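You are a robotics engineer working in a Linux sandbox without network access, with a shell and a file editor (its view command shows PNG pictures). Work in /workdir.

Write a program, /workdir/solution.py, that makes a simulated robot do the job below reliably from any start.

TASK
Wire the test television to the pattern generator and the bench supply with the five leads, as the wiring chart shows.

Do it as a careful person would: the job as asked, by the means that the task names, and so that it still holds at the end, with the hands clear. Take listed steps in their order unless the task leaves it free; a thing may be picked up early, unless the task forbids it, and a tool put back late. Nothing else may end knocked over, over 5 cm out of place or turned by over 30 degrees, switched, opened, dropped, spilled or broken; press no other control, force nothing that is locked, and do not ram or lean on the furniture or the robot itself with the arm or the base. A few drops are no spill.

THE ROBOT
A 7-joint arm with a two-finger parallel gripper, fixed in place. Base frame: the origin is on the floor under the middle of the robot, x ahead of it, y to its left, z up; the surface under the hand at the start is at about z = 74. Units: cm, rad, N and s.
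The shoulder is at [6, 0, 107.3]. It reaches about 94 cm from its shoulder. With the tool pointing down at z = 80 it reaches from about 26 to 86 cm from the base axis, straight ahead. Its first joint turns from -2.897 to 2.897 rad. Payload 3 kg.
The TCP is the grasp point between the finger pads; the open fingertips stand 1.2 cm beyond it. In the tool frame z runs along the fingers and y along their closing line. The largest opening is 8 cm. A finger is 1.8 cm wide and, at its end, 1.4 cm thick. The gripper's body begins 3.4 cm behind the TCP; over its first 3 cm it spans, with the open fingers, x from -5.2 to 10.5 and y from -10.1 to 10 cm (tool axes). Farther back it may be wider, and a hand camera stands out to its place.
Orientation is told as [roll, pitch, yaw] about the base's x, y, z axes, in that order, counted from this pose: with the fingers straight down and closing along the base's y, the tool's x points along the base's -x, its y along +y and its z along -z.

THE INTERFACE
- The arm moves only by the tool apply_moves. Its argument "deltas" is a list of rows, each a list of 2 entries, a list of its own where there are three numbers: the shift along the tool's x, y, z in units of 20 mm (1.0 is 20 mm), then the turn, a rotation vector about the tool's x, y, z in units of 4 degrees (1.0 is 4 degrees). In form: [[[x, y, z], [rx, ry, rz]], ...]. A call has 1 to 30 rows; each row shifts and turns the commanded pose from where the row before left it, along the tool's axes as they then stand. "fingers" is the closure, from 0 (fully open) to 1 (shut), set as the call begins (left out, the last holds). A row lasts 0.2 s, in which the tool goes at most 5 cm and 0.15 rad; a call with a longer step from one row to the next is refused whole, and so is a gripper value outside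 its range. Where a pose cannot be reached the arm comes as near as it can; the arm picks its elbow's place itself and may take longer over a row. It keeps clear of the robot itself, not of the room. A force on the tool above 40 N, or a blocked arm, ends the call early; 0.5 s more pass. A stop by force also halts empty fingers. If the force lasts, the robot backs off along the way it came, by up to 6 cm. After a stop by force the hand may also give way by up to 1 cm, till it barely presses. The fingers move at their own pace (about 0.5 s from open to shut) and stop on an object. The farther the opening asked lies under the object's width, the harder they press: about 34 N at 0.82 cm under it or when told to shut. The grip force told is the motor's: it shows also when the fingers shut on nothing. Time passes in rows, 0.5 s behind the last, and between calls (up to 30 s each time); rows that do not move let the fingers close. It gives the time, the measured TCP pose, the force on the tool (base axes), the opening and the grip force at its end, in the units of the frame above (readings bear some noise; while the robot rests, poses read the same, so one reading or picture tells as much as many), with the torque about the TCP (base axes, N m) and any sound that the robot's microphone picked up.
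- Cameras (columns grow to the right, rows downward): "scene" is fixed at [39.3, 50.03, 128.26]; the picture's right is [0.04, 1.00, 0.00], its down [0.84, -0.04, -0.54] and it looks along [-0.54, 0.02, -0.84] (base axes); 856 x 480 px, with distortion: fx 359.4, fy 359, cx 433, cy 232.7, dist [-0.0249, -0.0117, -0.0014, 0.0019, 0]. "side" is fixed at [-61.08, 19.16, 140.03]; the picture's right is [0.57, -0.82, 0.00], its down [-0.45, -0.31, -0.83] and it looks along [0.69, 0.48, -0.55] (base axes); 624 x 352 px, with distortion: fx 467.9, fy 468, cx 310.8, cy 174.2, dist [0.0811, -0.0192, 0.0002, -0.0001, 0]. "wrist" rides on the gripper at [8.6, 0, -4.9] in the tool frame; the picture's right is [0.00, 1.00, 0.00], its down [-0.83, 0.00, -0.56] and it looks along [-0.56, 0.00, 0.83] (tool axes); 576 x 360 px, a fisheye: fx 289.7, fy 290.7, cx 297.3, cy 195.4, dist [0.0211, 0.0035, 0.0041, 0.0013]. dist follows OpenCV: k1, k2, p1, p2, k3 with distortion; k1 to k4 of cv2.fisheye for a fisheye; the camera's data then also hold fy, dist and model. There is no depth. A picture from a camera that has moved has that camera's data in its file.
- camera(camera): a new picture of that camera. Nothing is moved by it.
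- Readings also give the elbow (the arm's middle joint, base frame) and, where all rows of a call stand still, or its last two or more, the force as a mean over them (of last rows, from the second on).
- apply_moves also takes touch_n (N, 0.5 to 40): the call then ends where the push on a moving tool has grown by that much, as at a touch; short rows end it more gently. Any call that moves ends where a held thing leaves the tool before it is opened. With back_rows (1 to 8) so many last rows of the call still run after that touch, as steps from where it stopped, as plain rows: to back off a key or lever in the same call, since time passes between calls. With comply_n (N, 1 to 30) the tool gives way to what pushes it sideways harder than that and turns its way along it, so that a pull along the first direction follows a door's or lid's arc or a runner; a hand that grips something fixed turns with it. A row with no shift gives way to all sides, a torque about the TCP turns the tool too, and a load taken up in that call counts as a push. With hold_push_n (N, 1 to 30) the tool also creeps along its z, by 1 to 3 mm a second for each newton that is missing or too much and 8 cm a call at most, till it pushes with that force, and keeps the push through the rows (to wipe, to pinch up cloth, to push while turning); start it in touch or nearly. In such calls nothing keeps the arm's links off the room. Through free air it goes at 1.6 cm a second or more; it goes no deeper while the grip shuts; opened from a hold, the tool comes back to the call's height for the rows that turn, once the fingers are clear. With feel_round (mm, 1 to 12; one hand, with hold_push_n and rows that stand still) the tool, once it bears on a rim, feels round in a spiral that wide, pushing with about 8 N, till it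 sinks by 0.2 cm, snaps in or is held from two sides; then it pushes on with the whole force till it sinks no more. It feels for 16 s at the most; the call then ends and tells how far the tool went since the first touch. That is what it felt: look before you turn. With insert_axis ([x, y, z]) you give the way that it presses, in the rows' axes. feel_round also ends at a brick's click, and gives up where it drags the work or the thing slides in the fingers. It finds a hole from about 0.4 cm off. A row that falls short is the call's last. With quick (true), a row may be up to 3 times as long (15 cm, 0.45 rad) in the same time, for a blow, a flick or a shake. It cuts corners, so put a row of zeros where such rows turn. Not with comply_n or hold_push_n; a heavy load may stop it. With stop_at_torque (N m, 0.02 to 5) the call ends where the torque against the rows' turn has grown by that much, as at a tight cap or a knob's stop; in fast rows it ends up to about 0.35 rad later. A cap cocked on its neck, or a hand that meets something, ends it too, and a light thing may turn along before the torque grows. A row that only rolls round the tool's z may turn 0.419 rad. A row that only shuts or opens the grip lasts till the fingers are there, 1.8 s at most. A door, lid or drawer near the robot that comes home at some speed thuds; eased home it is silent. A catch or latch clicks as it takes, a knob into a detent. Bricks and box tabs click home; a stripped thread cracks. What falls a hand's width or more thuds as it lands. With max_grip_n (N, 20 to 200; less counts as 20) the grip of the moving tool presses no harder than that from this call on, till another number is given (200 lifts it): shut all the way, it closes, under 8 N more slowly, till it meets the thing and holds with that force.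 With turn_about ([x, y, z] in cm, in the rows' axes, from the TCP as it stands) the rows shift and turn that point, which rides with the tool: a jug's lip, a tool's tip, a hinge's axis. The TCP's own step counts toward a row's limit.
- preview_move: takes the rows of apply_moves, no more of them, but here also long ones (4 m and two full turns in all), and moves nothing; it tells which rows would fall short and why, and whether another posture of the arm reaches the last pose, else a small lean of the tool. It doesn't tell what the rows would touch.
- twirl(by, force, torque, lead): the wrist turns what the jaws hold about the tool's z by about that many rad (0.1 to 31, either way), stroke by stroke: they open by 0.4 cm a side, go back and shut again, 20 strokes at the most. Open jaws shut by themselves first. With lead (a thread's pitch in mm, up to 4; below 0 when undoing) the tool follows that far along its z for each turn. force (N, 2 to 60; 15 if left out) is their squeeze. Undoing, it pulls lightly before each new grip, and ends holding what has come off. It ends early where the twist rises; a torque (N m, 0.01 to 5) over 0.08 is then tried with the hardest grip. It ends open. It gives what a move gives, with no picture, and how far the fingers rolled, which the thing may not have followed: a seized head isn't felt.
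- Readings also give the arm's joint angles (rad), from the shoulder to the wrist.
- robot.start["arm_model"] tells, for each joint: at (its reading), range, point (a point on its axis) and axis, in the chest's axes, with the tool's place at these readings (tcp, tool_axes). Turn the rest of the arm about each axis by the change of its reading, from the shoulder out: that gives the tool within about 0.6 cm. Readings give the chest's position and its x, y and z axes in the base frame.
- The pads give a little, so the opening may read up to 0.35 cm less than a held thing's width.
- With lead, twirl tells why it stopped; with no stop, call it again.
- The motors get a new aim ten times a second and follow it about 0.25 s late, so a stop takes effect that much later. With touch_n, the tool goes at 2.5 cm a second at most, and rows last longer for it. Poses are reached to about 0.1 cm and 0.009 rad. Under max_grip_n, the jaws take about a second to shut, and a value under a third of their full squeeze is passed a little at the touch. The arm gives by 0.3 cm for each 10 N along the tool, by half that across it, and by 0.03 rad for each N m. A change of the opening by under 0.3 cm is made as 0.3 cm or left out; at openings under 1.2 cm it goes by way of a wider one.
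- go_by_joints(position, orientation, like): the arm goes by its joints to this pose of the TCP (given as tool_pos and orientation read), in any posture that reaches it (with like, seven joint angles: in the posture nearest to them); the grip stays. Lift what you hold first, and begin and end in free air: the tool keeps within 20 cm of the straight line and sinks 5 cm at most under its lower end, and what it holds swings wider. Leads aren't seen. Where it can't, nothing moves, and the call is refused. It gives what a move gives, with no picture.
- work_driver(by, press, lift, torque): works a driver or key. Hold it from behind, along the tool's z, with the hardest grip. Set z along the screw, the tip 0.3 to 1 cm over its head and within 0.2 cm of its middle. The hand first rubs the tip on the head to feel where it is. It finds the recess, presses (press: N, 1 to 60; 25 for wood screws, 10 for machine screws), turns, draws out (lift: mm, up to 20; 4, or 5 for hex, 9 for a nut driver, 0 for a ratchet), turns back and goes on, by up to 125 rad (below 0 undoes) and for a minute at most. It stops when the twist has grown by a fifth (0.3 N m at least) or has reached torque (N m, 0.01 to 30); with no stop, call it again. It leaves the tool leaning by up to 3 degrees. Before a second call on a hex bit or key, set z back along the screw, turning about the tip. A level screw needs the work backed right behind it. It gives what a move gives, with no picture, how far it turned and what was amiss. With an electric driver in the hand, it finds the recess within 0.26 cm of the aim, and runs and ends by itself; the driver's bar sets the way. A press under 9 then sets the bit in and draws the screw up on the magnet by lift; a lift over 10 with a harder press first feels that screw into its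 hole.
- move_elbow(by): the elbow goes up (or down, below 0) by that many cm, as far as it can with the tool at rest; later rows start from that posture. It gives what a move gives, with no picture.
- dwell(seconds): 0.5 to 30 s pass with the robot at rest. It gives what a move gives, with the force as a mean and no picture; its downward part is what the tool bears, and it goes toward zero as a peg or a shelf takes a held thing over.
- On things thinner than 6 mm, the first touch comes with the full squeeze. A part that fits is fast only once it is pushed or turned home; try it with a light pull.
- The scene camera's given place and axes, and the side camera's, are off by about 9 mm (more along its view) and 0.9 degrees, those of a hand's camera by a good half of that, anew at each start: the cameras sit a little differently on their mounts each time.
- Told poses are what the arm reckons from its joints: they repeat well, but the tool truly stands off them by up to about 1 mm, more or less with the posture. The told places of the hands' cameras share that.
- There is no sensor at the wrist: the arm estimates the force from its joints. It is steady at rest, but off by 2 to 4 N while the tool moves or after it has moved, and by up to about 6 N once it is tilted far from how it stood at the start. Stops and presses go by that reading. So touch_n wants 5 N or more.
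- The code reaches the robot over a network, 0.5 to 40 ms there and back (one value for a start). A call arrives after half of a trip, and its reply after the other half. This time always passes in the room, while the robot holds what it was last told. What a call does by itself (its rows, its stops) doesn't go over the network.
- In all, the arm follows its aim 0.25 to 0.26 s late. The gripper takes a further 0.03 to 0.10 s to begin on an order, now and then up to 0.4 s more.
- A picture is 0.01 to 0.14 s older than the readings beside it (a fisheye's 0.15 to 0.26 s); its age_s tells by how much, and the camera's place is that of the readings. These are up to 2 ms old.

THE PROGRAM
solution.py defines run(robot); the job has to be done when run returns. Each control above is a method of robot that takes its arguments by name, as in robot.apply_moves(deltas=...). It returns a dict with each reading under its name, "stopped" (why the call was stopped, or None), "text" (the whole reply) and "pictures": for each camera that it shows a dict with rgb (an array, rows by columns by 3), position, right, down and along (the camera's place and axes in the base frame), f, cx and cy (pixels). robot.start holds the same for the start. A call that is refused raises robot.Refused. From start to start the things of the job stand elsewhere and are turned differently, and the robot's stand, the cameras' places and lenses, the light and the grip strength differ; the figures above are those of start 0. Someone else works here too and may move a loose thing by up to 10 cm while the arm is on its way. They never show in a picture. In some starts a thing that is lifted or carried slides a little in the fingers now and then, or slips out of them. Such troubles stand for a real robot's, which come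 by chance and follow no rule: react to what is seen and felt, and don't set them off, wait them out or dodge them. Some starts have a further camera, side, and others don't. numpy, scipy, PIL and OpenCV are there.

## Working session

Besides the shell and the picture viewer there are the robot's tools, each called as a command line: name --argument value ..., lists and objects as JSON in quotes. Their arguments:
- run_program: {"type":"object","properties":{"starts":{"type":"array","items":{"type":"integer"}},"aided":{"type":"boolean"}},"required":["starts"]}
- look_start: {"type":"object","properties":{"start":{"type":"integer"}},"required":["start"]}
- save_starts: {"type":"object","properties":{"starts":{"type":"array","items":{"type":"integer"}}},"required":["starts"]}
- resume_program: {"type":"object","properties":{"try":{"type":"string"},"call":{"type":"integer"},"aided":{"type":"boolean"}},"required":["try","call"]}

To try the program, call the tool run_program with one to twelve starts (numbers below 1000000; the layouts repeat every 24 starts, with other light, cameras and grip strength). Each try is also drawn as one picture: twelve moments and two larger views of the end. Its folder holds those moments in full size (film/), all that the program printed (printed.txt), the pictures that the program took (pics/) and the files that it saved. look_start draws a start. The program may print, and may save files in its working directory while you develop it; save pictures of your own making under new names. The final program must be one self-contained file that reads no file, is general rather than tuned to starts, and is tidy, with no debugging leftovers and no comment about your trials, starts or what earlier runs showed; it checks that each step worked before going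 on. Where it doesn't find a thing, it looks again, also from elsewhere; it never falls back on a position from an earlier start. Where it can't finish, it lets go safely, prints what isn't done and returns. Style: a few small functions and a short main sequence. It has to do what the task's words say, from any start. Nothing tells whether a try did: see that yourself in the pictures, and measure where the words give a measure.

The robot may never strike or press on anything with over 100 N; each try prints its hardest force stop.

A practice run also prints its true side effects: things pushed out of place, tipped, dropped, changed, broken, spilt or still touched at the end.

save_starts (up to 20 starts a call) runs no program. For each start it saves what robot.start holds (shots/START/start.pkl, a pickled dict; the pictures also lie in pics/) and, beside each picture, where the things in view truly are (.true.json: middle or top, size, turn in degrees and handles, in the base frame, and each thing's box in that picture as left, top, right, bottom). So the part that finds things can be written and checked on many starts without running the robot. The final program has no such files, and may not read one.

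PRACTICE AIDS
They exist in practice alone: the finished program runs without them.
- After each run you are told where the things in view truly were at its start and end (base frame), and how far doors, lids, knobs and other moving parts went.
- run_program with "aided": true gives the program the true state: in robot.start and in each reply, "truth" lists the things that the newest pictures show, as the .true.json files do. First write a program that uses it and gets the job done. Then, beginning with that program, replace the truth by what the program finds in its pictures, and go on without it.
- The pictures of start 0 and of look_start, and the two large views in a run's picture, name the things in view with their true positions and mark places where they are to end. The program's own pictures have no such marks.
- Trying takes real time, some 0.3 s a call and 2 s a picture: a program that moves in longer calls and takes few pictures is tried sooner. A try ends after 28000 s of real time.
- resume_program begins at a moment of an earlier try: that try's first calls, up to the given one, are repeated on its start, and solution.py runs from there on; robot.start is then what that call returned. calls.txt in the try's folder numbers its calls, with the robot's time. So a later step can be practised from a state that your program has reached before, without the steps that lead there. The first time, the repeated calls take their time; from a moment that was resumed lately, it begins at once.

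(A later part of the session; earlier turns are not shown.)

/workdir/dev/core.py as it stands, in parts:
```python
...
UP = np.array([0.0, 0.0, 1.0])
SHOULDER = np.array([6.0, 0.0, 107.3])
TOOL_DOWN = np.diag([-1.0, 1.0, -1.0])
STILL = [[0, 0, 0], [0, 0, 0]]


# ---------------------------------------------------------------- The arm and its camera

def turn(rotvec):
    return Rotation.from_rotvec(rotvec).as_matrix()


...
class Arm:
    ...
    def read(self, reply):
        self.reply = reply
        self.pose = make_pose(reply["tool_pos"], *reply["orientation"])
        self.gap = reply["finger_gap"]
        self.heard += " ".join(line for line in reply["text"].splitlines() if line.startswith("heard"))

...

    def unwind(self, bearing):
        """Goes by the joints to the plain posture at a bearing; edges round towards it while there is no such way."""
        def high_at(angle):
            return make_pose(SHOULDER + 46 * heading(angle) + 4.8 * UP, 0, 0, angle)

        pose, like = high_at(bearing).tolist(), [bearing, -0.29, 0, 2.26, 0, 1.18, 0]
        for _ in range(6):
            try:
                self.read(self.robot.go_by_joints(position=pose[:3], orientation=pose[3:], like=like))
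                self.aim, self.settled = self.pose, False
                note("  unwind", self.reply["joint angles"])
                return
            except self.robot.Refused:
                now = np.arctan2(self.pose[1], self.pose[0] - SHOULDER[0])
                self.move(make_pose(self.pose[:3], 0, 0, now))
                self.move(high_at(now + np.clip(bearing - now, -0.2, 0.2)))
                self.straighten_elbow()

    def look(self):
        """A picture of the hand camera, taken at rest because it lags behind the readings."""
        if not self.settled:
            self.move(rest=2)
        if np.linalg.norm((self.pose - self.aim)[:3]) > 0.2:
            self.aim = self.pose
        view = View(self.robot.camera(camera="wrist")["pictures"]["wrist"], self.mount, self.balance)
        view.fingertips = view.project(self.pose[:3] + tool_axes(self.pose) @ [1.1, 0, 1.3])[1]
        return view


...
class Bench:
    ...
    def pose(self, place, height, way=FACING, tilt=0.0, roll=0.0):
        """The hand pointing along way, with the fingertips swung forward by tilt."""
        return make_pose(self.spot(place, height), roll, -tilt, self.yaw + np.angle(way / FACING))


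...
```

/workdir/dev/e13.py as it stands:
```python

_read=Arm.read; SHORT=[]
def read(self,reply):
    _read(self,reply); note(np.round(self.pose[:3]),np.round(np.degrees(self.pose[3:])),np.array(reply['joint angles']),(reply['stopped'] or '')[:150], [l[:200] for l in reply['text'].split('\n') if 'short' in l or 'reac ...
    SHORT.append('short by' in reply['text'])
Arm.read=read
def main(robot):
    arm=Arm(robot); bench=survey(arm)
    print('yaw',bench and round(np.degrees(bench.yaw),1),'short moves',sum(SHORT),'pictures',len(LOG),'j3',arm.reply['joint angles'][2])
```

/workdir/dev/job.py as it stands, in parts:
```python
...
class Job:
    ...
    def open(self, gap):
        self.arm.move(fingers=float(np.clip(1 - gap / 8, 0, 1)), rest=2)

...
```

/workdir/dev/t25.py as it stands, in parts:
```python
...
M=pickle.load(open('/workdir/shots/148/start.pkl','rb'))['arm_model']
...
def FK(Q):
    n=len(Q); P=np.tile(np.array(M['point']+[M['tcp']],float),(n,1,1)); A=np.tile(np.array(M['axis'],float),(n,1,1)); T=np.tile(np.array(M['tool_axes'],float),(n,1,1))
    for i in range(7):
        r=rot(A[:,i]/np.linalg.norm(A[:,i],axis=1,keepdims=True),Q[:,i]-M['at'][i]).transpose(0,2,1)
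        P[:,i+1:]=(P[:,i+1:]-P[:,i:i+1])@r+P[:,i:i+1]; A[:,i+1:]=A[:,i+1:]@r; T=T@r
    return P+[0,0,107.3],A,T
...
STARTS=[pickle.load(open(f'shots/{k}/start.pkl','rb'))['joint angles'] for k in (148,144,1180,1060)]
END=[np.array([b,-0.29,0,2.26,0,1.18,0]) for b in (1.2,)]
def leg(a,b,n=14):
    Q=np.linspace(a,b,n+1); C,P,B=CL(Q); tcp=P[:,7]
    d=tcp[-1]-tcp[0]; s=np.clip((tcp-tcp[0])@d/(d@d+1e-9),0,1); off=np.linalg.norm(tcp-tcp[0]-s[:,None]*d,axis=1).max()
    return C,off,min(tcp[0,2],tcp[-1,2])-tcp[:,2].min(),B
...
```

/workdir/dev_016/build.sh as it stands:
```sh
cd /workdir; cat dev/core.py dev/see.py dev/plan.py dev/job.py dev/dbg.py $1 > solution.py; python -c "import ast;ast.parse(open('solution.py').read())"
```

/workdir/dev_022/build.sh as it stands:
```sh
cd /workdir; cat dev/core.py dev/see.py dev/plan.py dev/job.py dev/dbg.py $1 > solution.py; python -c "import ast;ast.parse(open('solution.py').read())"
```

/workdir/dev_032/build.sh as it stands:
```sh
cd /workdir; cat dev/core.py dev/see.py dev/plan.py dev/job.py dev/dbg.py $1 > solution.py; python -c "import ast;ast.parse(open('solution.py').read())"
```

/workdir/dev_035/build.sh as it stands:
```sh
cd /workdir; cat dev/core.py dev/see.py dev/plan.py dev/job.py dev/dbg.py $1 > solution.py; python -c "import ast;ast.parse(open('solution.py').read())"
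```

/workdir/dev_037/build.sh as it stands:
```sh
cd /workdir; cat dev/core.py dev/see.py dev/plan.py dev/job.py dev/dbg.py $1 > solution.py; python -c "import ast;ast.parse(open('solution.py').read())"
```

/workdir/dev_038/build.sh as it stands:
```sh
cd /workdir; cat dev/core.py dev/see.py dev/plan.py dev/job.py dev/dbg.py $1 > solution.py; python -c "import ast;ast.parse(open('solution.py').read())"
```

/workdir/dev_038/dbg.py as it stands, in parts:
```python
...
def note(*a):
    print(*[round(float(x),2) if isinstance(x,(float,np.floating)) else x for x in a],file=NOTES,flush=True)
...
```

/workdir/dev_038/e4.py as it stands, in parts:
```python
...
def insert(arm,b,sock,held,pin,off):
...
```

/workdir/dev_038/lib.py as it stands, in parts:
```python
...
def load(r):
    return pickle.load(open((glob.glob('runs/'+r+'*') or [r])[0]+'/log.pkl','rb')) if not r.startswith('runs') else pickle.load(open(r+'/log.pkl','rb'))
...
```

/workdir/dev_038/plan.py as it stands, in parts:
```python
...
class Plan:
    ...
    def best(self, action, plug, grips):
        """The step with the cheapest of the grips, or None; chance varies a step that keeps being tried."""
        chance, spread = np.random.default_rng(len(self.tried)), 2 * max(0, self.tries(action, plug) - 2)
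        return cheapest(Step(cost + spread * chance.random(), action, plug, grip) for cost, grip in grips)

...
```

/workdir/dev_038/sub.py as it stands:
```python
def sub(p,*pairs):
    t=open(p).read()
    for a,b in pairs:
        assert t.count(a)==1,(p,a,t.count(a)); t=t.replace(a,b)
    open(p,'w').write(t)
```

```bash
cd /workdir && cat > dev/t26.py <<'E'
import sys; sys.path.insert(0,'dev')
from t25 import *
def cost2(x,show=False):
    V=list(x.reshape(-1,7)); c=0
    legs=[(s,V[0],True) for s in STARTS]+[(a,b,False) for a,b in zip(V,V[1:]+END)]
    for a,b,first in legs:
        C,off,sink,B=leg(np.array(a),b,20); m=C.min(1)
        need=np.minimum(m[0]+np.arange(len(m))*0.3,6) if first else 6
        v=np.maximum(need-m,0).max(); c+=(v**2+20*max(0-m.min(),0))*(1 if first else 2)
        c+=max(off-12,0)**2+max(sink-2,0)**2+0.3*max(-40-B[...,0].min(),0)**2+0.3*max(-33-B[...,1].min(),0)**2+0.3*max(98-B[...,2].min(),0)**2+max(B[...,2].max()-165,0)**2
        c+=0.3*np.abs(b-a).max()
        if show: print(b,'clear',C[1:].min(0),'off %.1f sink %.1f'%(off,sink),'min',B.min((0,1)).round(),'max',B.max((0,1)).round(),'tcp',FK(b[None])[0][0,7].round())
    return c
if __name__=='__main__':
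    rng=np.random.default_rng(int(sys.argv[2]))
    x={2:[[1.4,-1.1,1.3,1.9,0.6,1.6,0.8],[1.2,-1.3,0,2.1,0,2.0,0]],3:[[1.2,-0.6,1.6,2.3,0.6,1.2,0.8],[1.4,-1.1,1.2,1.7,0.6,1.8,0.4],[1.2,-1.3,0,2.0,0,2.0,0]]}[int(sys.argv[1])]
    mean=np.ravel(x); sig=np.full(len(mean),0.25); lo=np.tile(np.array(M['range'])[:,0]+0.2,len(x)); hi=np.tile(np.array(M['range'])[:,1]-0.2,len(x))
    cov=np.diag(sig**2); best=(1e9,None)
    for it in range(70):
        X=np.clip(rng.multivariate_normal(mean,cov,100),lo,hi); f=np.array([cost2(v) for v in X]); o=np.argsort(f)[:20]
        if f[o[0]]<best[0]: best=(f[o[0]],X[o[0]])
        D=X[o]-mean; cov=0.75*cov+0.25*(D.T@D/len(o)); mean=X[o].mean(0)
    print(sys.argv[1:],round(best[0],1)); print(cost2(best[1].round(1),True))
E
for a in "2 0" "3 0"; do OMP_NUM_THREADS=1 timeout 550 python dev/t26.py $a > /tmp/o_${a// /_}.txt & done; wait; cat /tmp/o_2_0.txt /tmp/o_3_0.txt
```

```text
['2', '0'] 3.6
[ 1.2 -0.7  1.1  1.   0.1  2.6  1.1] clear [ 2.41  9.98 24.16] off 9.6 sink 0.0 min [-42. -21. 106.] max [  6.  41. 163.] tcp [-28.  -1. 145.]
[ 1.2 -0.7  1.1  1.   0.1  2.6  1.1] clear [ 2.51  7.49 24.16] off 8.4 sink 0.0 min [-41. -21. 107.] max [  6.  43. 163.] tcp [-28.  -1. 145.]
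[ 1.2 -0.7  1.1  1.   0.1  2.6  1.1] clear [ 2.7   9.53 24.16] off 9.5 sink 0.0 min [-42. -21. 107.] max [  6.  43. 163.] tcp [-28.  -1. 145.]
[ 1.2 -0.7  1.1  1.   0.1  2.6  1.1] clear [ 1.47  6.98 24.16] off 9.3 sink 0.0 min [-40. -21. 107.] max [  6.  42. 163.] tcp [-28.  -1. 145.]
[ 2.1 -1.5 -0.7  2.4 -0.2  2.9 -0. ] clear [9.45 7.05 8.07] off 11.7 sink 0.0 min [-38. -32. 107.] max [ 32.  12. 165.] tcp [ 24.  -4. 121.]
[ 1.2  -0.29  0.    2.26  0.    1.18  0.  ] clear [13.55  5.9   8.09] off 10.2 sink 0.0 min [  3. -28. 107.] max [ 32.  46. 148.] tcp [ 23.  43. 112.]
5.589066439565464
['3', '0'] 1.8
[ 0.7 -1.   1.5  2.1  0.3  1.1  1.8] clear [ 1.93 10.83 27.5 ] off 1.6 sink 0.0 min [-40. -18. 105.] max [  6.  45. 140.] tcp [-28.  42. 106.]
[ 0.7 -1.   1.5  2.1  0.3  1.1  1.8] clear [ 2.62  8.1  29.59] off 1.3 sink 0.0 min [-40. -18. 105.] max [  6.  45. 141.] tcp [-28.  42. 106.]
[ 0.7 -1.   1.5  2.1  0.3  1.1  1.8] clear [ 2.58 10.2  28.24] off 1.3 sink 0.0 min [-40. -18. 105.] max [  6.  45. 140.] tcp [-28.  42. 106.]
[ 0.7 -1.   1.5  2.1  0.3  1.1  1.8] clear [ 1.43  7.68 27.23] off 2.5 sink 0.0 min [-40. -18. 105.] max [  6.  45. 142.] tcp [-28.  42. 106.]
[ 2.  -1.3  0.2  2.1  1.   2.4  1.1] clear [ 7.32  8.42 23.62] off 11.5 sink 0.0 min [-41. -33. 105.] max [ 19.  45. 159.] tcp [-12. -16. 138.]
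[ 1.8 -1.3 -0.7  2.1  0.2  2.1  0.2] clear [13.42  5.88 21.38] off 7.1 sink 0.0 min [-18. -32. 107.] max [ 37.   9. 161.] tcp [ 22.   9. 134.]
[ 1.2  -0.29  0.    2.26  0.    1.18  0.  ] clear [14.28  5.92 21.57] off 7.7 sink 0.0 min [  2. -32. 107.] max [ 37.  46. 154.] tcp [ 23.  43. 112.]
2.6588031193321275
```

```bash
cd /workdir && grep -n "unwind" -B6 -A6 dev/job.py | head -60; cat dev/sub.py; python - <<'E'
exec(open('dev/sub.py').read())
s=open('dev/core.py').read()
a=s.index('    def unwind(self, bearing):'); b=s.index('    def look(self):')
s=s[:a]+'''    def take_posture(self, angles):
        """Goes by the joints to these joint angles; returns False if there is no way there."""
        model = self.robot.start["arm_model"]
        tcp, axes = np.array(model["tcp"]), np.transpose(model["tool_axes"])
        for point, axis, change in list(zip(model["point"], model["axis"], np.subtract(angles, model["at"])))[::-1]:
            rotation = turn(change * np.array(axis))
            tcp, axes = rotation @ (tcp - point) + point, rotation @ axes
        orientation = Rotation.from_matrix(axes @ TOOL_DOWN).as_euler("xyz")
        try:
            self.read(self.robot.go_by_joints(position=(tcp + SHOULDER[2] * UP).tolist(), orientation=orientation.tolist(),
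                                              like=angles))
        except self.robot.Refused:
            note("  posture refused", angles)
            return False
        self.aim, self.settled = self.pose, False
        return True

    def unwind(self, bearing):
        """Goes to the plain posture at a bearing, round the camera mast if the forearm is caught behind it."""
        plain = [bearing, -0.29, 0, 2.26, 0, 1.18, 0]
        if not self.take_posture(plain) and self.pose[0] < 0:
            for angles in ROUND_THE_MAST + [plain]:
                self.take_posture(angles)

'''+s[b:]
s=s.replace('''STILL = [[0, 0, 0], [0, 0, 0]]
''','''STILL = [[0, 0, 0], [0, 0, 0]]
# Joint angles that swing the forearm clear of the robot's camera mast, fold it in and pass it in front of the mast.
ROUND_THE_MAST = [[0.7, -1.0, 1.5, 2.1, 0.3, 1.1, 1.8], [2.0, -1.3, 0.2, 2.1, 1.0, 2.4, 1.1],
                  [1.8, -1.3, -0.7, 2.1, 0.2, 2.1, 0.2]]
''')
open('dev/core.py','w').write(s)
E
grep -n "SHOULDER" dev/*.py | grep -v "^dev/[et][0-9]" | head -20; sh dev/build.sh dev/e13.py
```

```text
36-    def look_from(self, places, height, tilt):
37-        self.rise(14)
38-        views = []
39-        for place in sorted(places, key=lambda p: abs(p - self.here())):
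40-            if self.arm.twist() > 1.3:
41-                self.go(-10 + 24j, 32, fingers=0.0)
42:                self.arm.unwind(self.bench.yaw - 0.2)
43-            self.go(place, height, tilt=tilt, rest=1, fingers=0.0)
44-            self.arm.straighten_elbow()
45-            views.append(self.arm.look())
46-        return views
47-
48-    def look_down(self, attempt):
def sub(p,*pairs):
    t=open(p).read()
    for a,b in pairs:
        assert t.count(a)==1,(p,a,t.count(a)); t=t.replace(a,b)
    open(p,'w').write(t)
dev/core.py:29:SHOULDER = np.array([6.0, 0.0, 107.3])
dev/core.py:190:            self.read(self.robot.go_by_joints(position=(tcp + SHOULDER[2] * UP).tolist(), orientation=orientation.tolist(),
dev/job_009.py:62:        wrist = pose[:3] - 20.7 * tool_axes(pose)[:, 2] - 8.8 * heading(bearing) - SHOULDER
dev/plan.py:59:        wrist = pose[:3] - 20.7 * tool_axes(pose)[:, 2] - 8.8 * heading(bearing) - SHOULDER
```

run_program --starts '[148,1060]'

```text
start 148: the program ran to its end; ended at 34 s after 27 calls; force stops 0; side effects: none; picture: runs/048_start148/film.png
truly, at the start (base frame, cm): blue power lead middle [11.2, 60.4, 74.3]; blue power plug middle [-14.3, 60.5, 74.7], turned 90.0 degrees; blue power plug middle [36.7, 60.8, 74.7], turned -90.0 degrees; black digital lead middle [6.7, 65.5, 74.3]; black digital plug middle [-18.1, 66.6, 74.6], turned 98.0 degrees; black digital plug middle [30.3, 69.2, 74.6], turned -61.0 degrees; yellow video lead middle [4.1, 51.0, 74.3]; yellow video plug middle [-20.9, 55.7, 74.6], turned 88.0 degrees; yellow video plug middle [29.3, 46.6, 74.6], turned -101.0 degrees; white audio lead middle [18.7, 60.2, 74.6]; white audio plug middle [-4.9, 63.9, 74.7], turned -126.0 degrees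; white audio plug middle [43.3, 64.8, 74.6], turned 97.0 degrees; red audio lead middle [5.9, 54.4, 74.4]; red audio plug middle [-19.4, 51.1, 74.6], turned 94.0 degrees; red audio plug middle [31.2, 56.6, 74.6], turned -84.0 degrees; white spacer middle [-28.1, 54.7, 74.6], turned 180.0 degrees
truly, at the end (base frame, cm): blue power lead middle [11.2, 60.4, 74.3]; blue power plug middle [-14.3, 60.5, 74.7], turned 90.0 degrees; blue power plug middle [36.7, 60.8, 74.7], turned -90.0 degrees; black digital lead middle [6.7, 65.5, 74.3]; black digital plug middle [-18.1, 66.6, 74.6], turned 98.0 degrees; black digital plug middle [30.3, 69.2, 74.6], turned -61.0 degrees; yellow video lead middle [4.1, 51.0, 74.3]; yellow video plug middle [-20.9, 55.7, 74.6], turned 88.0 degrees; yellow video plug middle [29.3, 46.6, 74.6], turned -101.0 degrees; white audio lead middle [18.7, 60.2, 74.6]; white audio plug middle [-4.9, 63.9, 74.7], turned -126.0 degrees; white audio plug middle [43.3, 64.8, 74.6], turned 97.0 degrees; red audio lead middle [5.9, 54.4, 74.4]; red audio plug middle [-19.4, 51.1, 74.6], turned 94.0 degrees; red audio plug middle [31.2, 56.6, 74.6], turned -84.0 degrees
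yaw 89.9 short moves 0 pictures 9 j3 -0.424

start 1060: the program ran to its end; ended at 34 s after 27 calls; force stops 0; side effects: none; picture: runs/048_start1060/film.png
truly, at the start (base frame, cm): blue power lead middle [11.2, 60.4, 74.3]; blue power plug middle [-14.3, 60.5, 74.7], turned 90.0 degrees; blue power plug middle [36.7, 60.8, 74.7], turned -90.0 degrees; black digital lead middle [6.7, 65.5, 74.3]; black digital plug middle [-18.1, 66.6, 74.6], turned 98.0 degrees; black digital plug middle [30.3, 69.2, 74.6], turned -61.0 degrees; yellow video lead middle [4.1, 51.0, 74.3]; yellow video plug middle [-20.9, 55.7, 74.6], turned 88.0 degrees; yellow video plug middle [29.3, 46.6, 74.6], turned -101.0 degrees; white audio lead middle [18.7, 60.2, 74.6]; white audio plug middle [-4.9, 63.9, 74.7], turned -126.0 degrees; white audio plug middle [43.3, 64.8, 74.6], turned 97.0 degrees; red audio lead middle [5.9, 54.4, 74.4]; red audio plug middle [-19.4, 51.1, 74.6], turned 94.0 degrees; red audio plug middle [31.2, 56.6, 74.6], turned -84.0 degrees; white spacer middle [-28.1, 54.7, 74.6], turned 180.0 degrees
truly, at the end (base frame, cm): blue power lead middle [11.2, 60.4, 74.3]; blue power plug middle [-14.3, 60.5, 74.7], turned 90.0 degrees; blue power plug middle [36.7, 60.8, 74.7], turned -90.0 degrees; black digital lead middle [6.7, 65.5, 74.3]; black digital plug middle [-18.1, 66.6, 74.6], turned 98.0 degrees; black digital plug middle [30.3, 69.2, 74.6], turned -61.0 degrees; yellow video lead middle [4.1, 51.0, 74.3]; yellow video plug middle [-20.9, 55.7, 74.6], turned 88.0 degrees; yellow video plug middle [29.3, 46.6, 74.6], turned -101.0 degrees; white audio lead middle [18.7, 60.2, 74.6]; white audio plug middle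 [-4.9, 63.9, 74.7], turned -126.0 degrees; white audio plug middle [43.3, 64.8, 74.6], turned 97.0 degrees; red audio lead middle [5.9, 54.4, 74.4]; red audio plug middle [-19.4, 51.1, 74.6], turned 94.0 degrees; red audio plug middle [31.2, 56.6, 74.6], turned -84.0 degrees
yaw 89.9 short moves 0 pictures 9 j3 -0.438
```

```bash
cd /workdir && ls runs/048_start148; cat runs/048_start148/calls.txt | cut -c1-200 | head -14; ls runs/048_start148/*.txt runs/048_start148/*.log 2>/dev/null; cat dev/dbg.py; for f in runs/048_start148/log* runs/048_start148/*/log*; do head -12 $f | cut -c1-220; done 2>/dev/null
```

```text
calls.txt
film
film.png
log.pkl
notes.txt
pics
printed.txt
solution.py
1 1.8 s go_by_joints
2 4.6 s go_by_joints
3 7.4 s go_by_joints
4 9.6 s go_by_joints
5 11.1 s apply_moves
6 11.1 s camera
7 13.9 s apply_moves
8 15.4 s apply_moves
9 15.4 s camera
10 17.6 s apply_moves
11 17.6 s camera
12 19.9 s apply_moves
13 21.2 s move_elbow
14 22.3 s apply_moves
runs/048_start148/calls.txt
runs/048_start148/notes.txt
runs/048_start148/printed.txt

import pickle, time, sys
np.set_printoptions(suppress=True, precision=2, linewidth=200)
LOG=[]; TRACK=[]; LIMIT=30
def look(self):
    if not self.settled: self.move(rest=2)
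    if np.linalg.norm((self.pose - self.aim)[:3]) > 0.2: note('  resync',(self.pose-self.aim)[:3]); self.aim = self.pose
    rep=self.robot.camera(camera='wrist'); pic=dict(rep['pictures']['wrist'])
    v=View(pic,self.mount,self.balance); v.fingertips = v.project(self.pose[:3] + tool_axes(self.pose) @ [1.1, 0, 1.3])[1]
    job=TRACK[0] if TRACK else None
    LOG.append(dict(tag=sys._getframe(2 if sys._getframe(1).f_code.co_name=='look_from' else 1).f_code.co_name,pic=pic,pose=self.pose.copy(),truth=rep.get('truth'),gap=self.gap,mount=self.mount.copy(),balance=self.balance,clock=self.reply['clock'],
        bench=(job.bench.origins,job.bench.yaw) if job else None, empty={k:list(x) for k,x in job.empty.items()} if job else None))
    return v
Arm.look=look
NOTES=open('notes.txt','w')
def note(*a):
    print(*[round(float(x),2) if isinstance(x,(float,np.floating)) else x for x in a],file=NOTES,flush=True)
def st(job,tag):
    arm=job.arm; r=arm.reply
    note(tag,np.round(job.bench.place(arm.pose[:3]),1),arm.pose[2]-TABLE,'F',np.round(r['force']).astype(int),'gap',arm.gap,(r['stopped'] or '')[:70].replace('stopped in row','row').replace('the force on the tool','F'),*[l for l in r['text'].split('\n') if 'heard' in l])
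main=run
def run(robot):
    try: main(robot)
    finally: pickle.dump(LOG,open('log.pkl','wb'))
��m]�(}�(�tag��
find_bench��pic�}�(�position��numpy._core.multiarray��_reconstruct����numpy��ndarray���K��Cb���R�(KK��h
�dtype����f8�����R�(K�<�NNNJ����J����Kt�b�C�(\��u(@q=
ףPA@������Z@�t�b�right�h	hK��h��R�(KK��h�C4��@����=yX��?����MbP��t�b�down�h	hK��h��R�(KK��h�CK�46�?9EGr��?��o_�?�t�b�along�h	hK��h��R�(KK��h�Cq���h�?8gDio��?�A`��"忔t�b�f�G@r33333�cx�G@r
VhuMdtIasMctMfwHbtC^oHauHbtGbtC^pCarFcuIewHcuJetKdvIduHcsJdrHcrGcrF`rJdtIcsIbsJbsLdtLbsMeuOgwPizPhyQi{QjyQiyTk|Sj{QiyTk{TizPgzNfyQkySl}Qk~Sl}Qk{SlQkOi|Rj}Rl~Qm~Pl~Nj{Ok|Qn~Nl~Pm�Nj~Ki}Lh}Lj}NlPm�Mi~Mg~Kf{Ki|Ml}Lh{HdwJ
M_gBWe?VeAXiE]mF^nE]mF]mKbsG^pA\mC\mIbuIevKevKetJduJcwLewJduH`qH`rKdsJevKevJbtJexKfwJduKfxMgyMexHctIduJewHcsGcrIcuJevIbtJdvGduHeuFctKgyNg{MfyMfxNgyOi{Ng{LfzLgzKfxKewJcwNh{Pi|NiyMgxLfyKdyOi}LgyMiyMiyLgzLg{JgyMi}Pl�PkMk}N
�j{fm]f[c[ d]&c[,[V1PQ5CG57>36>69C7;C7;D7?G9BJ<BK=DL<FO=HQ<KR<OU<TX;UW4]\3_]0b_0cb-mj0oi)}u0�~4��;��B��E��H��IǴKɴJϹLѽM��N��P��K��J��J��M��N��J��FӽEɶB˷FͻK˻N;U��]��_��e��h��h��j��g��b��Q��LηG͸M��Z��^��Q��D�~?zwFknKclT]
TE|l(�~3�z0�r*~r,wk*qe'i_%h`*ha0d`5``=ioWiyrf~�b��b��e��h��h��k��m��k��k��i��h��j��g��j��l��h��f��b��e��k~�r|y~~x}}tyy���������������g��i��j��h��f��b��a��]w�h{�v��w��{��������{����ά��������������~{{}x{|y~�}~}�~���
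%\
,lLu�X��V��S��O��_��g��f��h��c��^��[z�`~�!:Z	 G%S#U)cC�\��T��S��Y��c��f��c��b��_��]~�<Yw$I*W,Z(\�������������������������������������������������������������������������������������������������������������������
!JK1c%G�,O�,Q�*O�+O�+N�*O�+P�*N�*O�)O�)N�'J�$H�2S�C_�Qj�]v�e��e��h��f��i��h��i��i��l��l��k��f��k��j��k��g��h��e��c��d��j��i��h��g��f��e��j��m��n��p��p��m��m��o��p��q��r��q��l��n��p��l��i��f��_�a~�^z�(Cf"UF�X��D�
$X	+mIuÈ�����������������������������������������������������������������������������������������������������������������������~��}��}���|zyvyytxytzzvzzvvwruvqsrnqokgfafcaa^ZYVQLIDIGBHGDHKMKU]H[hAYhAYhAZkB\kB]lG`qH`q
```

View /workdir/runs/048_start148/film.png

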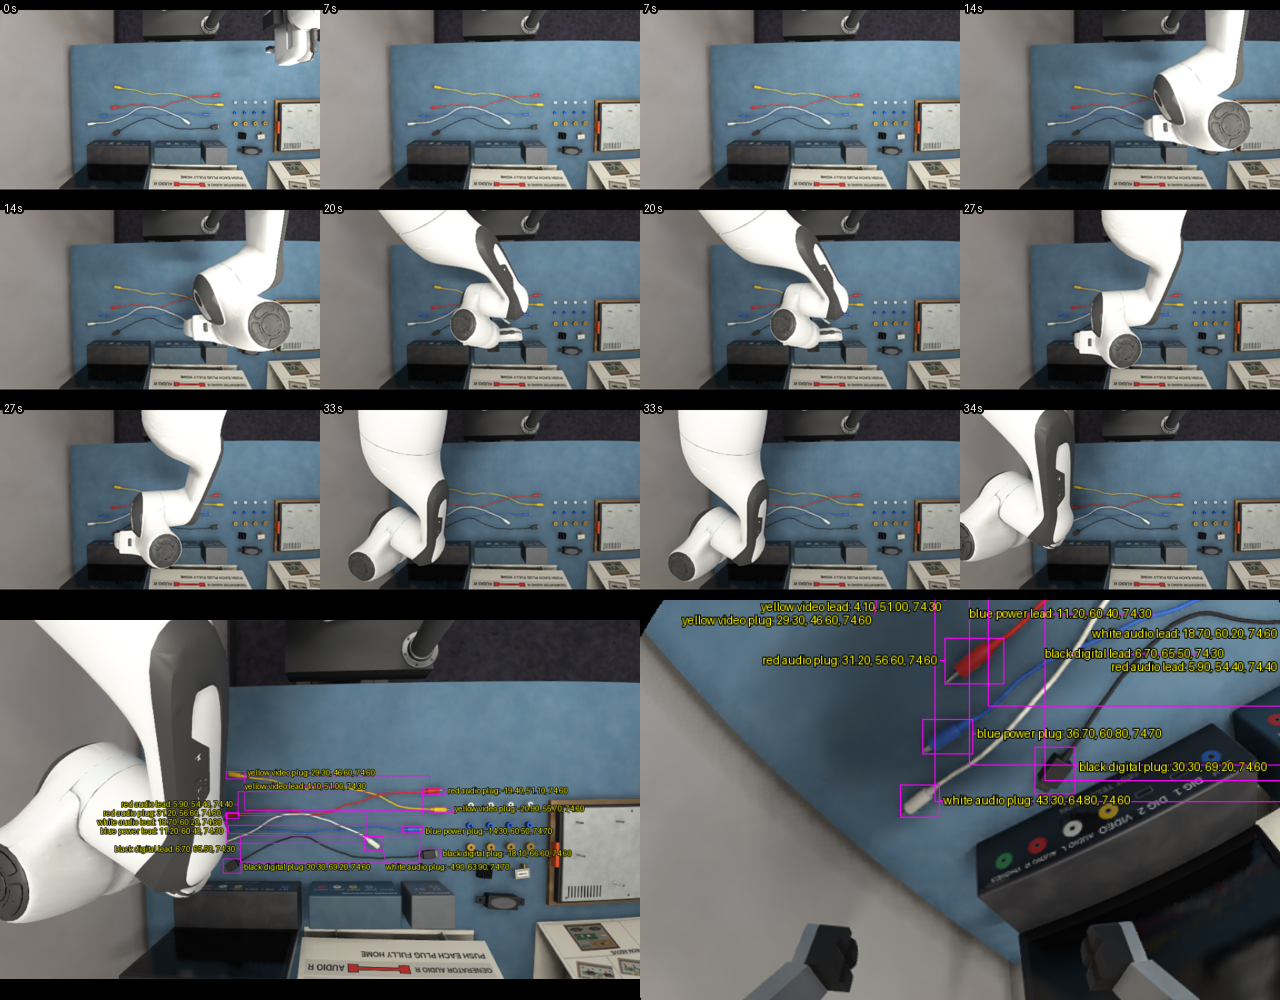

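```bash
cd /workdir && for s in 148 1060; do head -8 runs/048_start$s/notes.txt | cut -c1-200; done; python - <<'E'
import pickle,glob,numpy as np
L=[]
for f in glob.glob('shots/*/start.pkl'):
    s=pickle.load(open(f,'rb')); p=s['tool_pos']; L.append((np.degrees(np.arctan2(p[1],p[0]-6)),int(f.split('/')[1]),p,s['joint angles']))
L.sort()
print(len(L))
for l in L[:3]+L[-12:]: print(round(l[0]),l[1],l[1]%24,np.round(l[2]),np.round(l[3],2))
E
```

```text
[-24.  34. 105.] [0. 0. 0.] [ 1.06 -0.67  1.11  2.39  0.65  1.18  1.79]  []
  posture refused [np.float64(1.2862386444215508), -0.29, 0, 2.26, 0, 1.18, 0]
[-28.  42. 106.] [ 21. -38.   7.] [ 0.7  -1.01  1.5   2.1   0.3   1.1   1.8 ]  []
[-12. -16. 138.] [  18.   24. -261.] [ 1.97 -1.31  0.2   2.1   1.    2.42  1.09]  []
[ 22.   9. 134.] [49. -3. 81.] [ 1.17 -0.85 -0.6   2.05  0.38  2.29 -0.39]  []
[ 19.  44. 112.] [ 0.  0. 74.] [ 1.26 -0.29  0.02  2.26  0.01  1.18 -0.  ]  []
[ 13.  44. 104.] [  0. -14.  85.] [ 1.34 -0.38  0.07  2.63  0.07  0.64 -0.13]  []
[-10.  62.  96.] [ -0. -14.  91.] [ 1.51  0.32  0.33  2.04 -0.29  0.58  0.46]  []
[-18.  35. 110.] [0. 0. 0.] [ 1.09 -0.68  0.91  2.38  0.55  1.27  1.7 ]  []
  posture refused [np.float64(1.2710746487364253), -0.29, 0, 2.26, 0, 1.18, 0]
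[-28.  42. 106.] [ 20. -38.   7.] [ 0.7  -1.01  1.5   2.1   0.3   1.1   1.8 ]  []
[-12. -16. 138.] [  18.   24. -260.] [ 1.97 -1.31  0.19  2.1   1.    2.42  1.08]  []
[ 22.   9. 134.] [49. -3. 81.] [ 1.17 -0.85 -0.6   2.05  0.38  2.29 -0.39]  []
[ 20.  44. 112.] [-0.  1. 73.] [ 1.25 -0.29  0.02  2.26  0.    1.19 -0.01]  []
[ 14.  44. 104.] [  0. -15.  84.] [ 1.33 -0.38  0.07  2.63  0.07  0.63 -0.13]  []
[-11.  61.  96.] [  0. -14.  90.] [ 1.5   0.3   0.35  2.06 -0.31  0.57  0.51]  []
86
-66 1026 18 [ 27. -47. 108.] [-1.09 -0.11 -0.05  2.16 -0.01  1.09 -1.14]
-64 1025 17 [ 26. -42. 104.] [-1.09 -0.2  -0.04  2.39 -0.01  0.96 -1.12]
-64 17 17 [ 24. -36. 102.] [-1.09 -0.4  -0.02  2.62 -0.01  0.93 -1.1 ]
84 1012 4 [ 10.  45. 113.] [ 1.25 -0.32  0.2   2.26  0.07  1.2   1.41]
91 4 4 [  5.  44. 108.] [ 1.1  -0.38  0.45  2.4   0.18  1.09  1.44]
94 1224 0 [  2.  51. 104.] [ 1.22 -0.09  0.42  2.25  0.04  0.97  1.61]
99 1108 4 [ -2.  48. 105.] [ 0.9  -0.21  0.81  2.28  0.18  1.01  1.6 ]
101 1080 0 [ -3.  46. 112.] [ 0.89 -0.37  0.78  2.22  0.28  1.2   1.54]
103 1032 0 [ -5.  48. 110.] [ 0.72 -0.34  0.99  2.18  0.31  1.17  1.56]
105 1056 0 [ -6.  48. 105.] [ 0.77 -0.25  1.01  2.26  0.24  1.02  1.64]
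110 1200 0 [ -9.  41. 109.] [ 1.66 -0.37  0.23  2.41  0.09  1.09  1.84]
124 1060 4 [-18.  35. 110.] [ 1.09 -0.68  0.91  2.38  0.55  1.27  1.7 ]
126 144 0 [-20.  36. 112.] [ 0.99 -0.72  0.98  2.27  0.59  1.37  1.7 ]
126 1180 4 [-20.  36. 108.] [ 0.96 -0.74  1.06  2.35  0.66  1.29  1.67]
131 148 4 [-24.  34. 105.] [ 1.06 -0.67  1.11  2.39  0.65  1.18  1.79]
```

```bash
cd /workdir && sh dev/build.sh && rm -rf dev_048 && cp -r dev dev_048
```

```text
(no output)
```

run_program --starts '[144,148,1180,1060,1200,1056]'

```text
start 144: the program ran to its end; ended at 887 s after 527 calls; force stops 2, the hardest at 40 N; side effects: none; picture: runs/049_start144/film.png
truly, at the start (base frame, cm): blue power lead middle [5.8, 61.7, 74.3]; blue power plug middle [-19.6, 63.2, 74.6], turned 87.0 degrees; blue power plug middle [31.3, 60.5, 74.6], turned -93.0 degrees; black digital lead middle [6.8, 68.3, 74.3]; black digital plug middle [-18.6, 67.3, 74.6], turned 92.0 degrees; black digital plug middle [32.2, 69.3, 74.6], turned -88.0 degrees; yellow video lead middle [12.3, 51.9, 74.3]; yellow video plug middle [-13.3, 51.8, 74.6], turned 89.0 degrees; yellow video plug middle [38.0, 51.9, 74.6], turned -90.0 degrees; white audio lead middle [17.3, 65.4, 74.3]; white audio plug middle [-8.3, 66.0, 74.6], turned 89.0 degrees; white audio plug middle [43.0, 65.0, 74.6], turned -91.0 degrees; red audio lead middle [12.7, 51.4, 74.4]; red audio plug middle [-12.4, 56.8, 74.6], turned 83.0 degrees; red audio plug middle [37.7, 45.4, 74.6], turned -103.0 degrees; white spacer middle [-28.1, 54.7, 74.6], turned 180.0 degrees
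truly, at the end (base frame, cm): blue power lead middle [2.5, 61.4, 76.0]; blue power plug middle [-14.3, 71.7, 78.5], turned 0.0 degrees; blue power plug middle [16.4, 71.7, 78.5], turned 0.0 degrees; black digital lead middle [7.4, 62.0, 76.0]; black digital plug middle [-6.9, 71.6, 78.5], turned -1.0 degrees; black digital plug middle [23.8, 71.6, 78.5], turned 0.0 degrees; yellow video lead middle [13.4, 60.1, 75.8]; yellow video plug middle [0.5, 71.9, 78.5], turned 0.0 degrees; yellow video plug middle [27.5, 71.9, 78.5], turned 0.0 degrees; white audio lead middle [16.1, 63.1, 76.9]; white audio plug middle [4.2, 71.9, 78.5], turned 180.0 degrees; white audio plug middle [31.2, 71.9, 78.5], turned 180.0 degrees; red audio lead middle [20.2, 60.4, 76.0]; red audio plug middle [7.9, 71.9, 78.5], turned 0.0 degrees; red audio plug middle [34.9, 71.9, 78.5], turned 0.0 degrees
steps 26

start 148: the program ran to its end; ended at 479 s after 296 calls; force stops 0; side effects: none; picture: runs/049_start148/film.png
truly, at the start (base frame, cm): blue power lead middle [11.2, 60.4, 74.3]; blue power plug middle [-14.3, 60.5, 74.7], turned 90.0 degrees; blue power plug middle [36.7, 60.8, 74.7], turned -90.0 degrees; black digital lead middle [6.7, 65.5, 74.3]; black digital plug middle [-18.1, 66.6, 74.6], turned 98.0 degrees; black digital plug middle [30.3, 69.2, 74.6], turned -61.0 degrees; yellow video lead middle [4.1, 51.0, 74.3]; yellow video plug middle [-20.9, 55.7, 74.6], turned 88.0 degrees; yellow video plug middle [29.3, 46.6, 74.6], turned -101.0 degrees; white audio lead middle [18.7, 60.2, 74.6]; white audio plug middle [-4.9, 63.9, 74.7], turned -126.0 degrees; white audio plug middle [43.3, 64.8, 74.6], turned 97.0 degrees; red audio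 lead middle [5.9, 54.4, 74.4]; red audio plug middle [-19.4, 51.1, 74.6], turned 94.0 degrees; red audio plug middle [31.2, 56.6, 74.6], turned -84.0 degrees; white spacer middle [-28.1, 54.7, 74.6], turned 180.0 degrees
truly, at the end (base frame, cm): blue power lead middle [1.4, 60.9, 76.0]; blue power plug middle [-14.3, 71.7, 78.5], turned 0.0 degrees; blue power plug middle [16.4, 71.7, 78.5], turned -1.0 degrees; black digital lead middle [8.5, 60.8, 76.1]; black digital plug middle [-6.9, 71.6, 78.6], turned 0.0 degrees; black digital plug middle [23.8, 71.6, 78.6], turned -2.0 degrees; yellow video lead middle [13.9, 59.9, 76.4]; yellow video plug middle [0.5, 71.9, 78.5], turned 0.0 degrees; yellow video plug middle [27.5, 71.9, 78.5], turned 0.0 degrees; white audio lead middle [17.3, 59.8, 76.4]; white audio plug middle [4.2, 71.9, 78.5], turned -180.0 degrees; white audio plug middle [31.2, 71.9, 78.5], turned 180.0 degrees; red audio lead middle [19.0, 60.9, 76.1]; red audio plug middle [7.9, 71.9, 78.5], turned 0.0 degrees; red audio plug middle [34.9, 71.9, 78.5], turned 0.0 degrees
steps 13

start 1180: the program ran to its end; ended at 611 s after 352 calls; force stops 0; side effects: none; picture: runs/049_start1180/film.png
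truly, at the start (base frame, cm): blue power lead middle [11.2, 60.4, 74.3]; blue power plug middle [-14.3, 60.4, 74.7], turned 90.0 degrees; blue power plug middle [36.7, 60.8, 74.7], turned -90.0 degrees; black digital lead middle [6.7, 65.5, 74.3]; black digital plug middle [-18.1, 66.6, 74.6], turned 98.0 degrees; black digital plug middle [30.3, 69.2, 74.6], turned -61.0 degrees; yellow video lead middle [4.0, 51.0, 74.3]; yellow video plug middle [-20.9, 55.7, 74.6], turned 88.0 degrees; yellow video plug middle [29.3, 46.6, 74.6], turned -101.0 degrees; white audio lead middle [18.7, 60.2, 74.6]; white audio plug middle [-5.0, 63.9, 74.7], turned -126.0 degrees; white audio plug middle [43.3, 64.8, 74.6], turned 97.0 degrees; red audio lead middle [5.9, 54.4, 74.4]; red audio plug middle [-19.4, 51.1, 74.6], turned 94.0 degrees; red audio plug middle [31.2, 56.7, 74.6], turned -84.0 degrees; white spacer middle [-28.1, 54.7, 74.6], turned 180.0 degrees
truly, at the end (base frame, cm): blue power lead middle [1.4, 61.0, 75.9]; blue power plug middle [-14.4, 71.7, 78.6], turned 0.0 degrees; blue power plug middle [16.4, 71.7, 78.5], turned 0.0 degrees; black digital lead middle [9.3, 61.0, 76.0]; black digital plug middle [-6.9, 71.6, 78.5], turned 1.0 degrees; black digital plug middle [23.8, 71.6, 78.6], turned 0.0 degrees; yellow video lead middle [12.8, 60.2, 76.2]; yellow video plug middle [0.5, 71.9, 78.5], turned 0.0 degrees; yellow video plug middle [27.5, 71.9, 78.5], turned 0.0 degrees; white audio lead middle [17.8, 59.9, 76.5]; white audio plug middle [4.2, 71.9, 78.5], turned 180.0 degrees; white audio plug middle [31.2, 71.9, 78.5], turned 177.0 degrees; red audio lead middle [19.1, 60.7, 76.2]; red audio plug middle [7.9, 71.9, 78.5], turned 0.0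 degrees; red audio plug middle [34.9, 71.9, 78.5], turned 0.0 degrees
steps 15

start 1060: the program ran to its end; ended at 506 s after 328 calls; force stops 0; side effects: none; picture: runs/049_start1060/film.png
truly, at the start (base frame, cm): blue power lead middle [11.2, 60.4, 74.3]; blue power plug middle [-14.3, 60.5, 74.7], turned 90.0 degrees; blue power plug middle [36.7, 60.8, 74.7], turned -90.0 degrees; black digital lead middle [6.7, 65.5, 74.3]; black digital plug middle [-18.1, 66.6, 74.6], turned 98.0 degrees; black digital plug middle [30.3, 69.2, 74.6], turned -61.0 degrees; yellow video lead middle [4.1, 51.0, 74.3]; yellow video plug middle [-20.9, 55.7, 74.6], turned 88.0 degrees; yellow video plug middle [29.3, 46.6, 74.6], turned -101.0 degrees; white audio lead middle [18.7, 60.2, 74.6]; white audio plug middle [-4.9, 63.9, 74.7], turned -126.0 degrees; white audio plug middle [43.3, 64.8, 74.6], turned 97.0 degrees; red audio lead middle [5.9, 54.4, 74.4]; red audio plug middle [-19.4, 51.1, 74.6], turned 94.0 degrees; red audio plug middle [31.2, 56.6, 74.6], turned -84.0 degrees; white spacer middle [-28.1, 54.7, 74.6], turned 180.0 degrees
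truly, at the end (base frame, cm): blue power lead middle [4.7, 63.2, 76.1]; blue power plug middle [-14.3, 71.7, 78.5], turned 0.0 degrees; blue power plug middle [16.5, 71.7, 78.5], turned 1.0 degrees; black digital lead middle [7.1, 62.1, 76.0]; black digital plug middle [-6.9, 71.6, 78.5], turned 0.0 degrees; black digital plug middle [23.8, 71.6, 78.5], turned 0.0 degrees; yellow video lead middle [11.7, 60.8, 76.2]; yellow video plug middle [0.5, 71.9, 78.5], turned 0.0 degrees; yellow video plug middle [27.5, 71.9, 78.5], turned 0.0 degrees; white audio lead middle [14.9, 61.2, 76.4]; white audio plug middle [4.2, 71.9, 78.5], turned 180.0 degrees; white audio plug middle [31.2, 71.9, 78.5], turned 180.0 degrees; red audio lead middle [20.2, 60.5, 76.1]; red audio plug middle [7.9, 71.9, 78.5], turned 0.0 degrees; red audio plug middle [34.9, 71.9, 78.5], turned 0.0 degrees
steps 14

start 1200: the program ran to its end; ended at 599 s after 357 calls; force stops 0; side effects: none; picture: runs/049_start1200/film.png
truly, at the start (base frame, cm): blue power lead middle [5.8, 61.7, 74.3]; blue power plug middle [-19.6, 63.2, 74.6], turned 87.0 degrees; blue power plug middle [31.3, 60.5, 74.6], turned -93.0 degrees; black digital lead middle [6.8, 68.3, 74.3]; black digital plug middle [-18.6, 67.3, 74.6], turned 92.0 degrees; black digital plug middle [32.2, 69.3, 74.6], turned -88.0 degrees; yellow video lead middle [12.3, 51.9, 74.3]; yellow video plug middle [-13.3, 51.8, 74.6], turned 89.0 degrees; yellow video plug middle [38.0, 51.9, 74.6], turned -90.0 degrees; white audio lead middle [17.3, 65.4, 74.3]; white audio plug middle [-8.3, 66.0, 74.6], turned 89.0 degrees; white audio plug middle [43.0, 65.0, 74.6], turned -91.0 degrees; red audio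 lead middle [12.7, 51.4, 74.4]; red audio plug middle [-12.4, 56.8, 74.6], turned 83.0 degrees; red audio plug middle [37.7, 45.4, 74.6], turned -103.0 degrees; white spacer middle [-28.1, 54.7, 74.6], turned 180.0 degrees
truly, at the end (base frame, cm): blue power lead middle [0.9, 61.1, 76.2]; blue power plug middle [-14.4, 71.7, 78.5], turned 0.0 degrees; blue power plug middle [16.4, 71.7, 78.5], turned 0.0 degrees; black digital lead middle [9.5, 60.9, 76.2]; black digital plug middle [-6.9, 71.6, 78.5], turned 0.0 degrees; black digital plug middle [23.8, 71.6, 78.5], turned 0.0 degrees; yellow video lead middle [12.8, 60.3, 75.9]; yellow video plug middle [0.5, 71.9, 78.5], turned 0.0 degrees; yellow video plug middle [27.5, 71.9, 78.5], turned 0.0 degrees; white audio lead middle [18.6, 60.6, 75.9]; white audio plug middle [4.2, 71.9, 78.5], turned 0.0 degrees; white audio plug middle [31.2, 71.9, 78.5], turned 0.0 degrees; red audio lead middle [21.2, 60.1, 75.9]; red audio plug middle [7.9, 71.9, 78.5], turned 0.0 degrees; red audio plug middle [34.9, 71.9, 78.5], turned 0.0 degrees
steps 17

start 1056: the program ran to its end; ended at 710 s after 407 calls; force stops 1, the hardest at 41 N; side effects: none; picture: runs/049_start1056/film.png
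truly, at the start (base frame, cm): blue power lead middle [5.8, 61.7, 74.3]; blue power plug middle [-19.6, 63.2, 74.6], turned 87.0 degrees; blue power plug middle [31.3, 60.5, 74.6], turned -93.0 degrees; black digital lead middle [6.8, 68.3, 74.3]; black digital plug middle [-18.6, 67.3, 74.6], turned 92.0 degrees; black digital plug middle [32.3, 69.3, 74.6], turned -88.0 degrees; yellow video lead middle [12.4, 51.9, 74.3]; yellow video plug middle [-13.3, 51.8, 74.6], turned 89.0 degrees; yellow video plug middle [38.0, 51.9, 74.6], turned -90.0 degrees; white audio lead middle [17.4, 65.4, 74.3]; white audio plug middle [-8.3, 66.0, 74.6], turned 89.0 degrees; white audio plug middle [43.1, 65.0, 74.6], turned -91.0 degrees; red audio lead middle [12.8, 51.4, 74.4]; red audio plug middle [-12.4, 56.8, 74.6], turned 83.0 degrees; red audio plug middle [37.8, 45.4, 74.6], turned -103.0 degrees; white spacer middle [-28.1, 54.7, 74.6], turned 180.0 degrees
truly, at the end (base frame, cm): blue power lead middle [1.2, 61.0, 76.1]; blue power plug middle [-14.3, 71.7, 78.5], turned 1.0 degrees; blue power plug middle [16.4, 71.7, 78.5], turned 0.0 degrees; black digital lead middle [8.9, 60.9, 76.2]; black digital plug middle [-6.9, 71.6, 78.6], turned 0.0 degrees; black digital plug middle [23.8, 71.6, 78.5], turned 0.0 degrees; yellow video lead middle [15.0, 60.3, 76.1]; yellow video plug middle [0.5, 71.9, 78.5], turned 0.0 degrees; yellow video plug middle [27.5, 71.9, 78.5], turned 0.0 degrees; white audio lead middle [18.3, 60.6, 75.8]; white audio plug middle [4.2, 71.9, 78.5], turned 0.0 degrees; white audio plug middle [31.2, 71.9, 78.5], turned 0.0 degrees; red audio lead middle [20.1, 60.4, 76.0]; red audio plug middle [7.9, 71.9, 78.5], turned 0.0 degrees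; red audio plug middle [34.9, 71.9, 78.5], turned 0.0 degrees
steps 18
```

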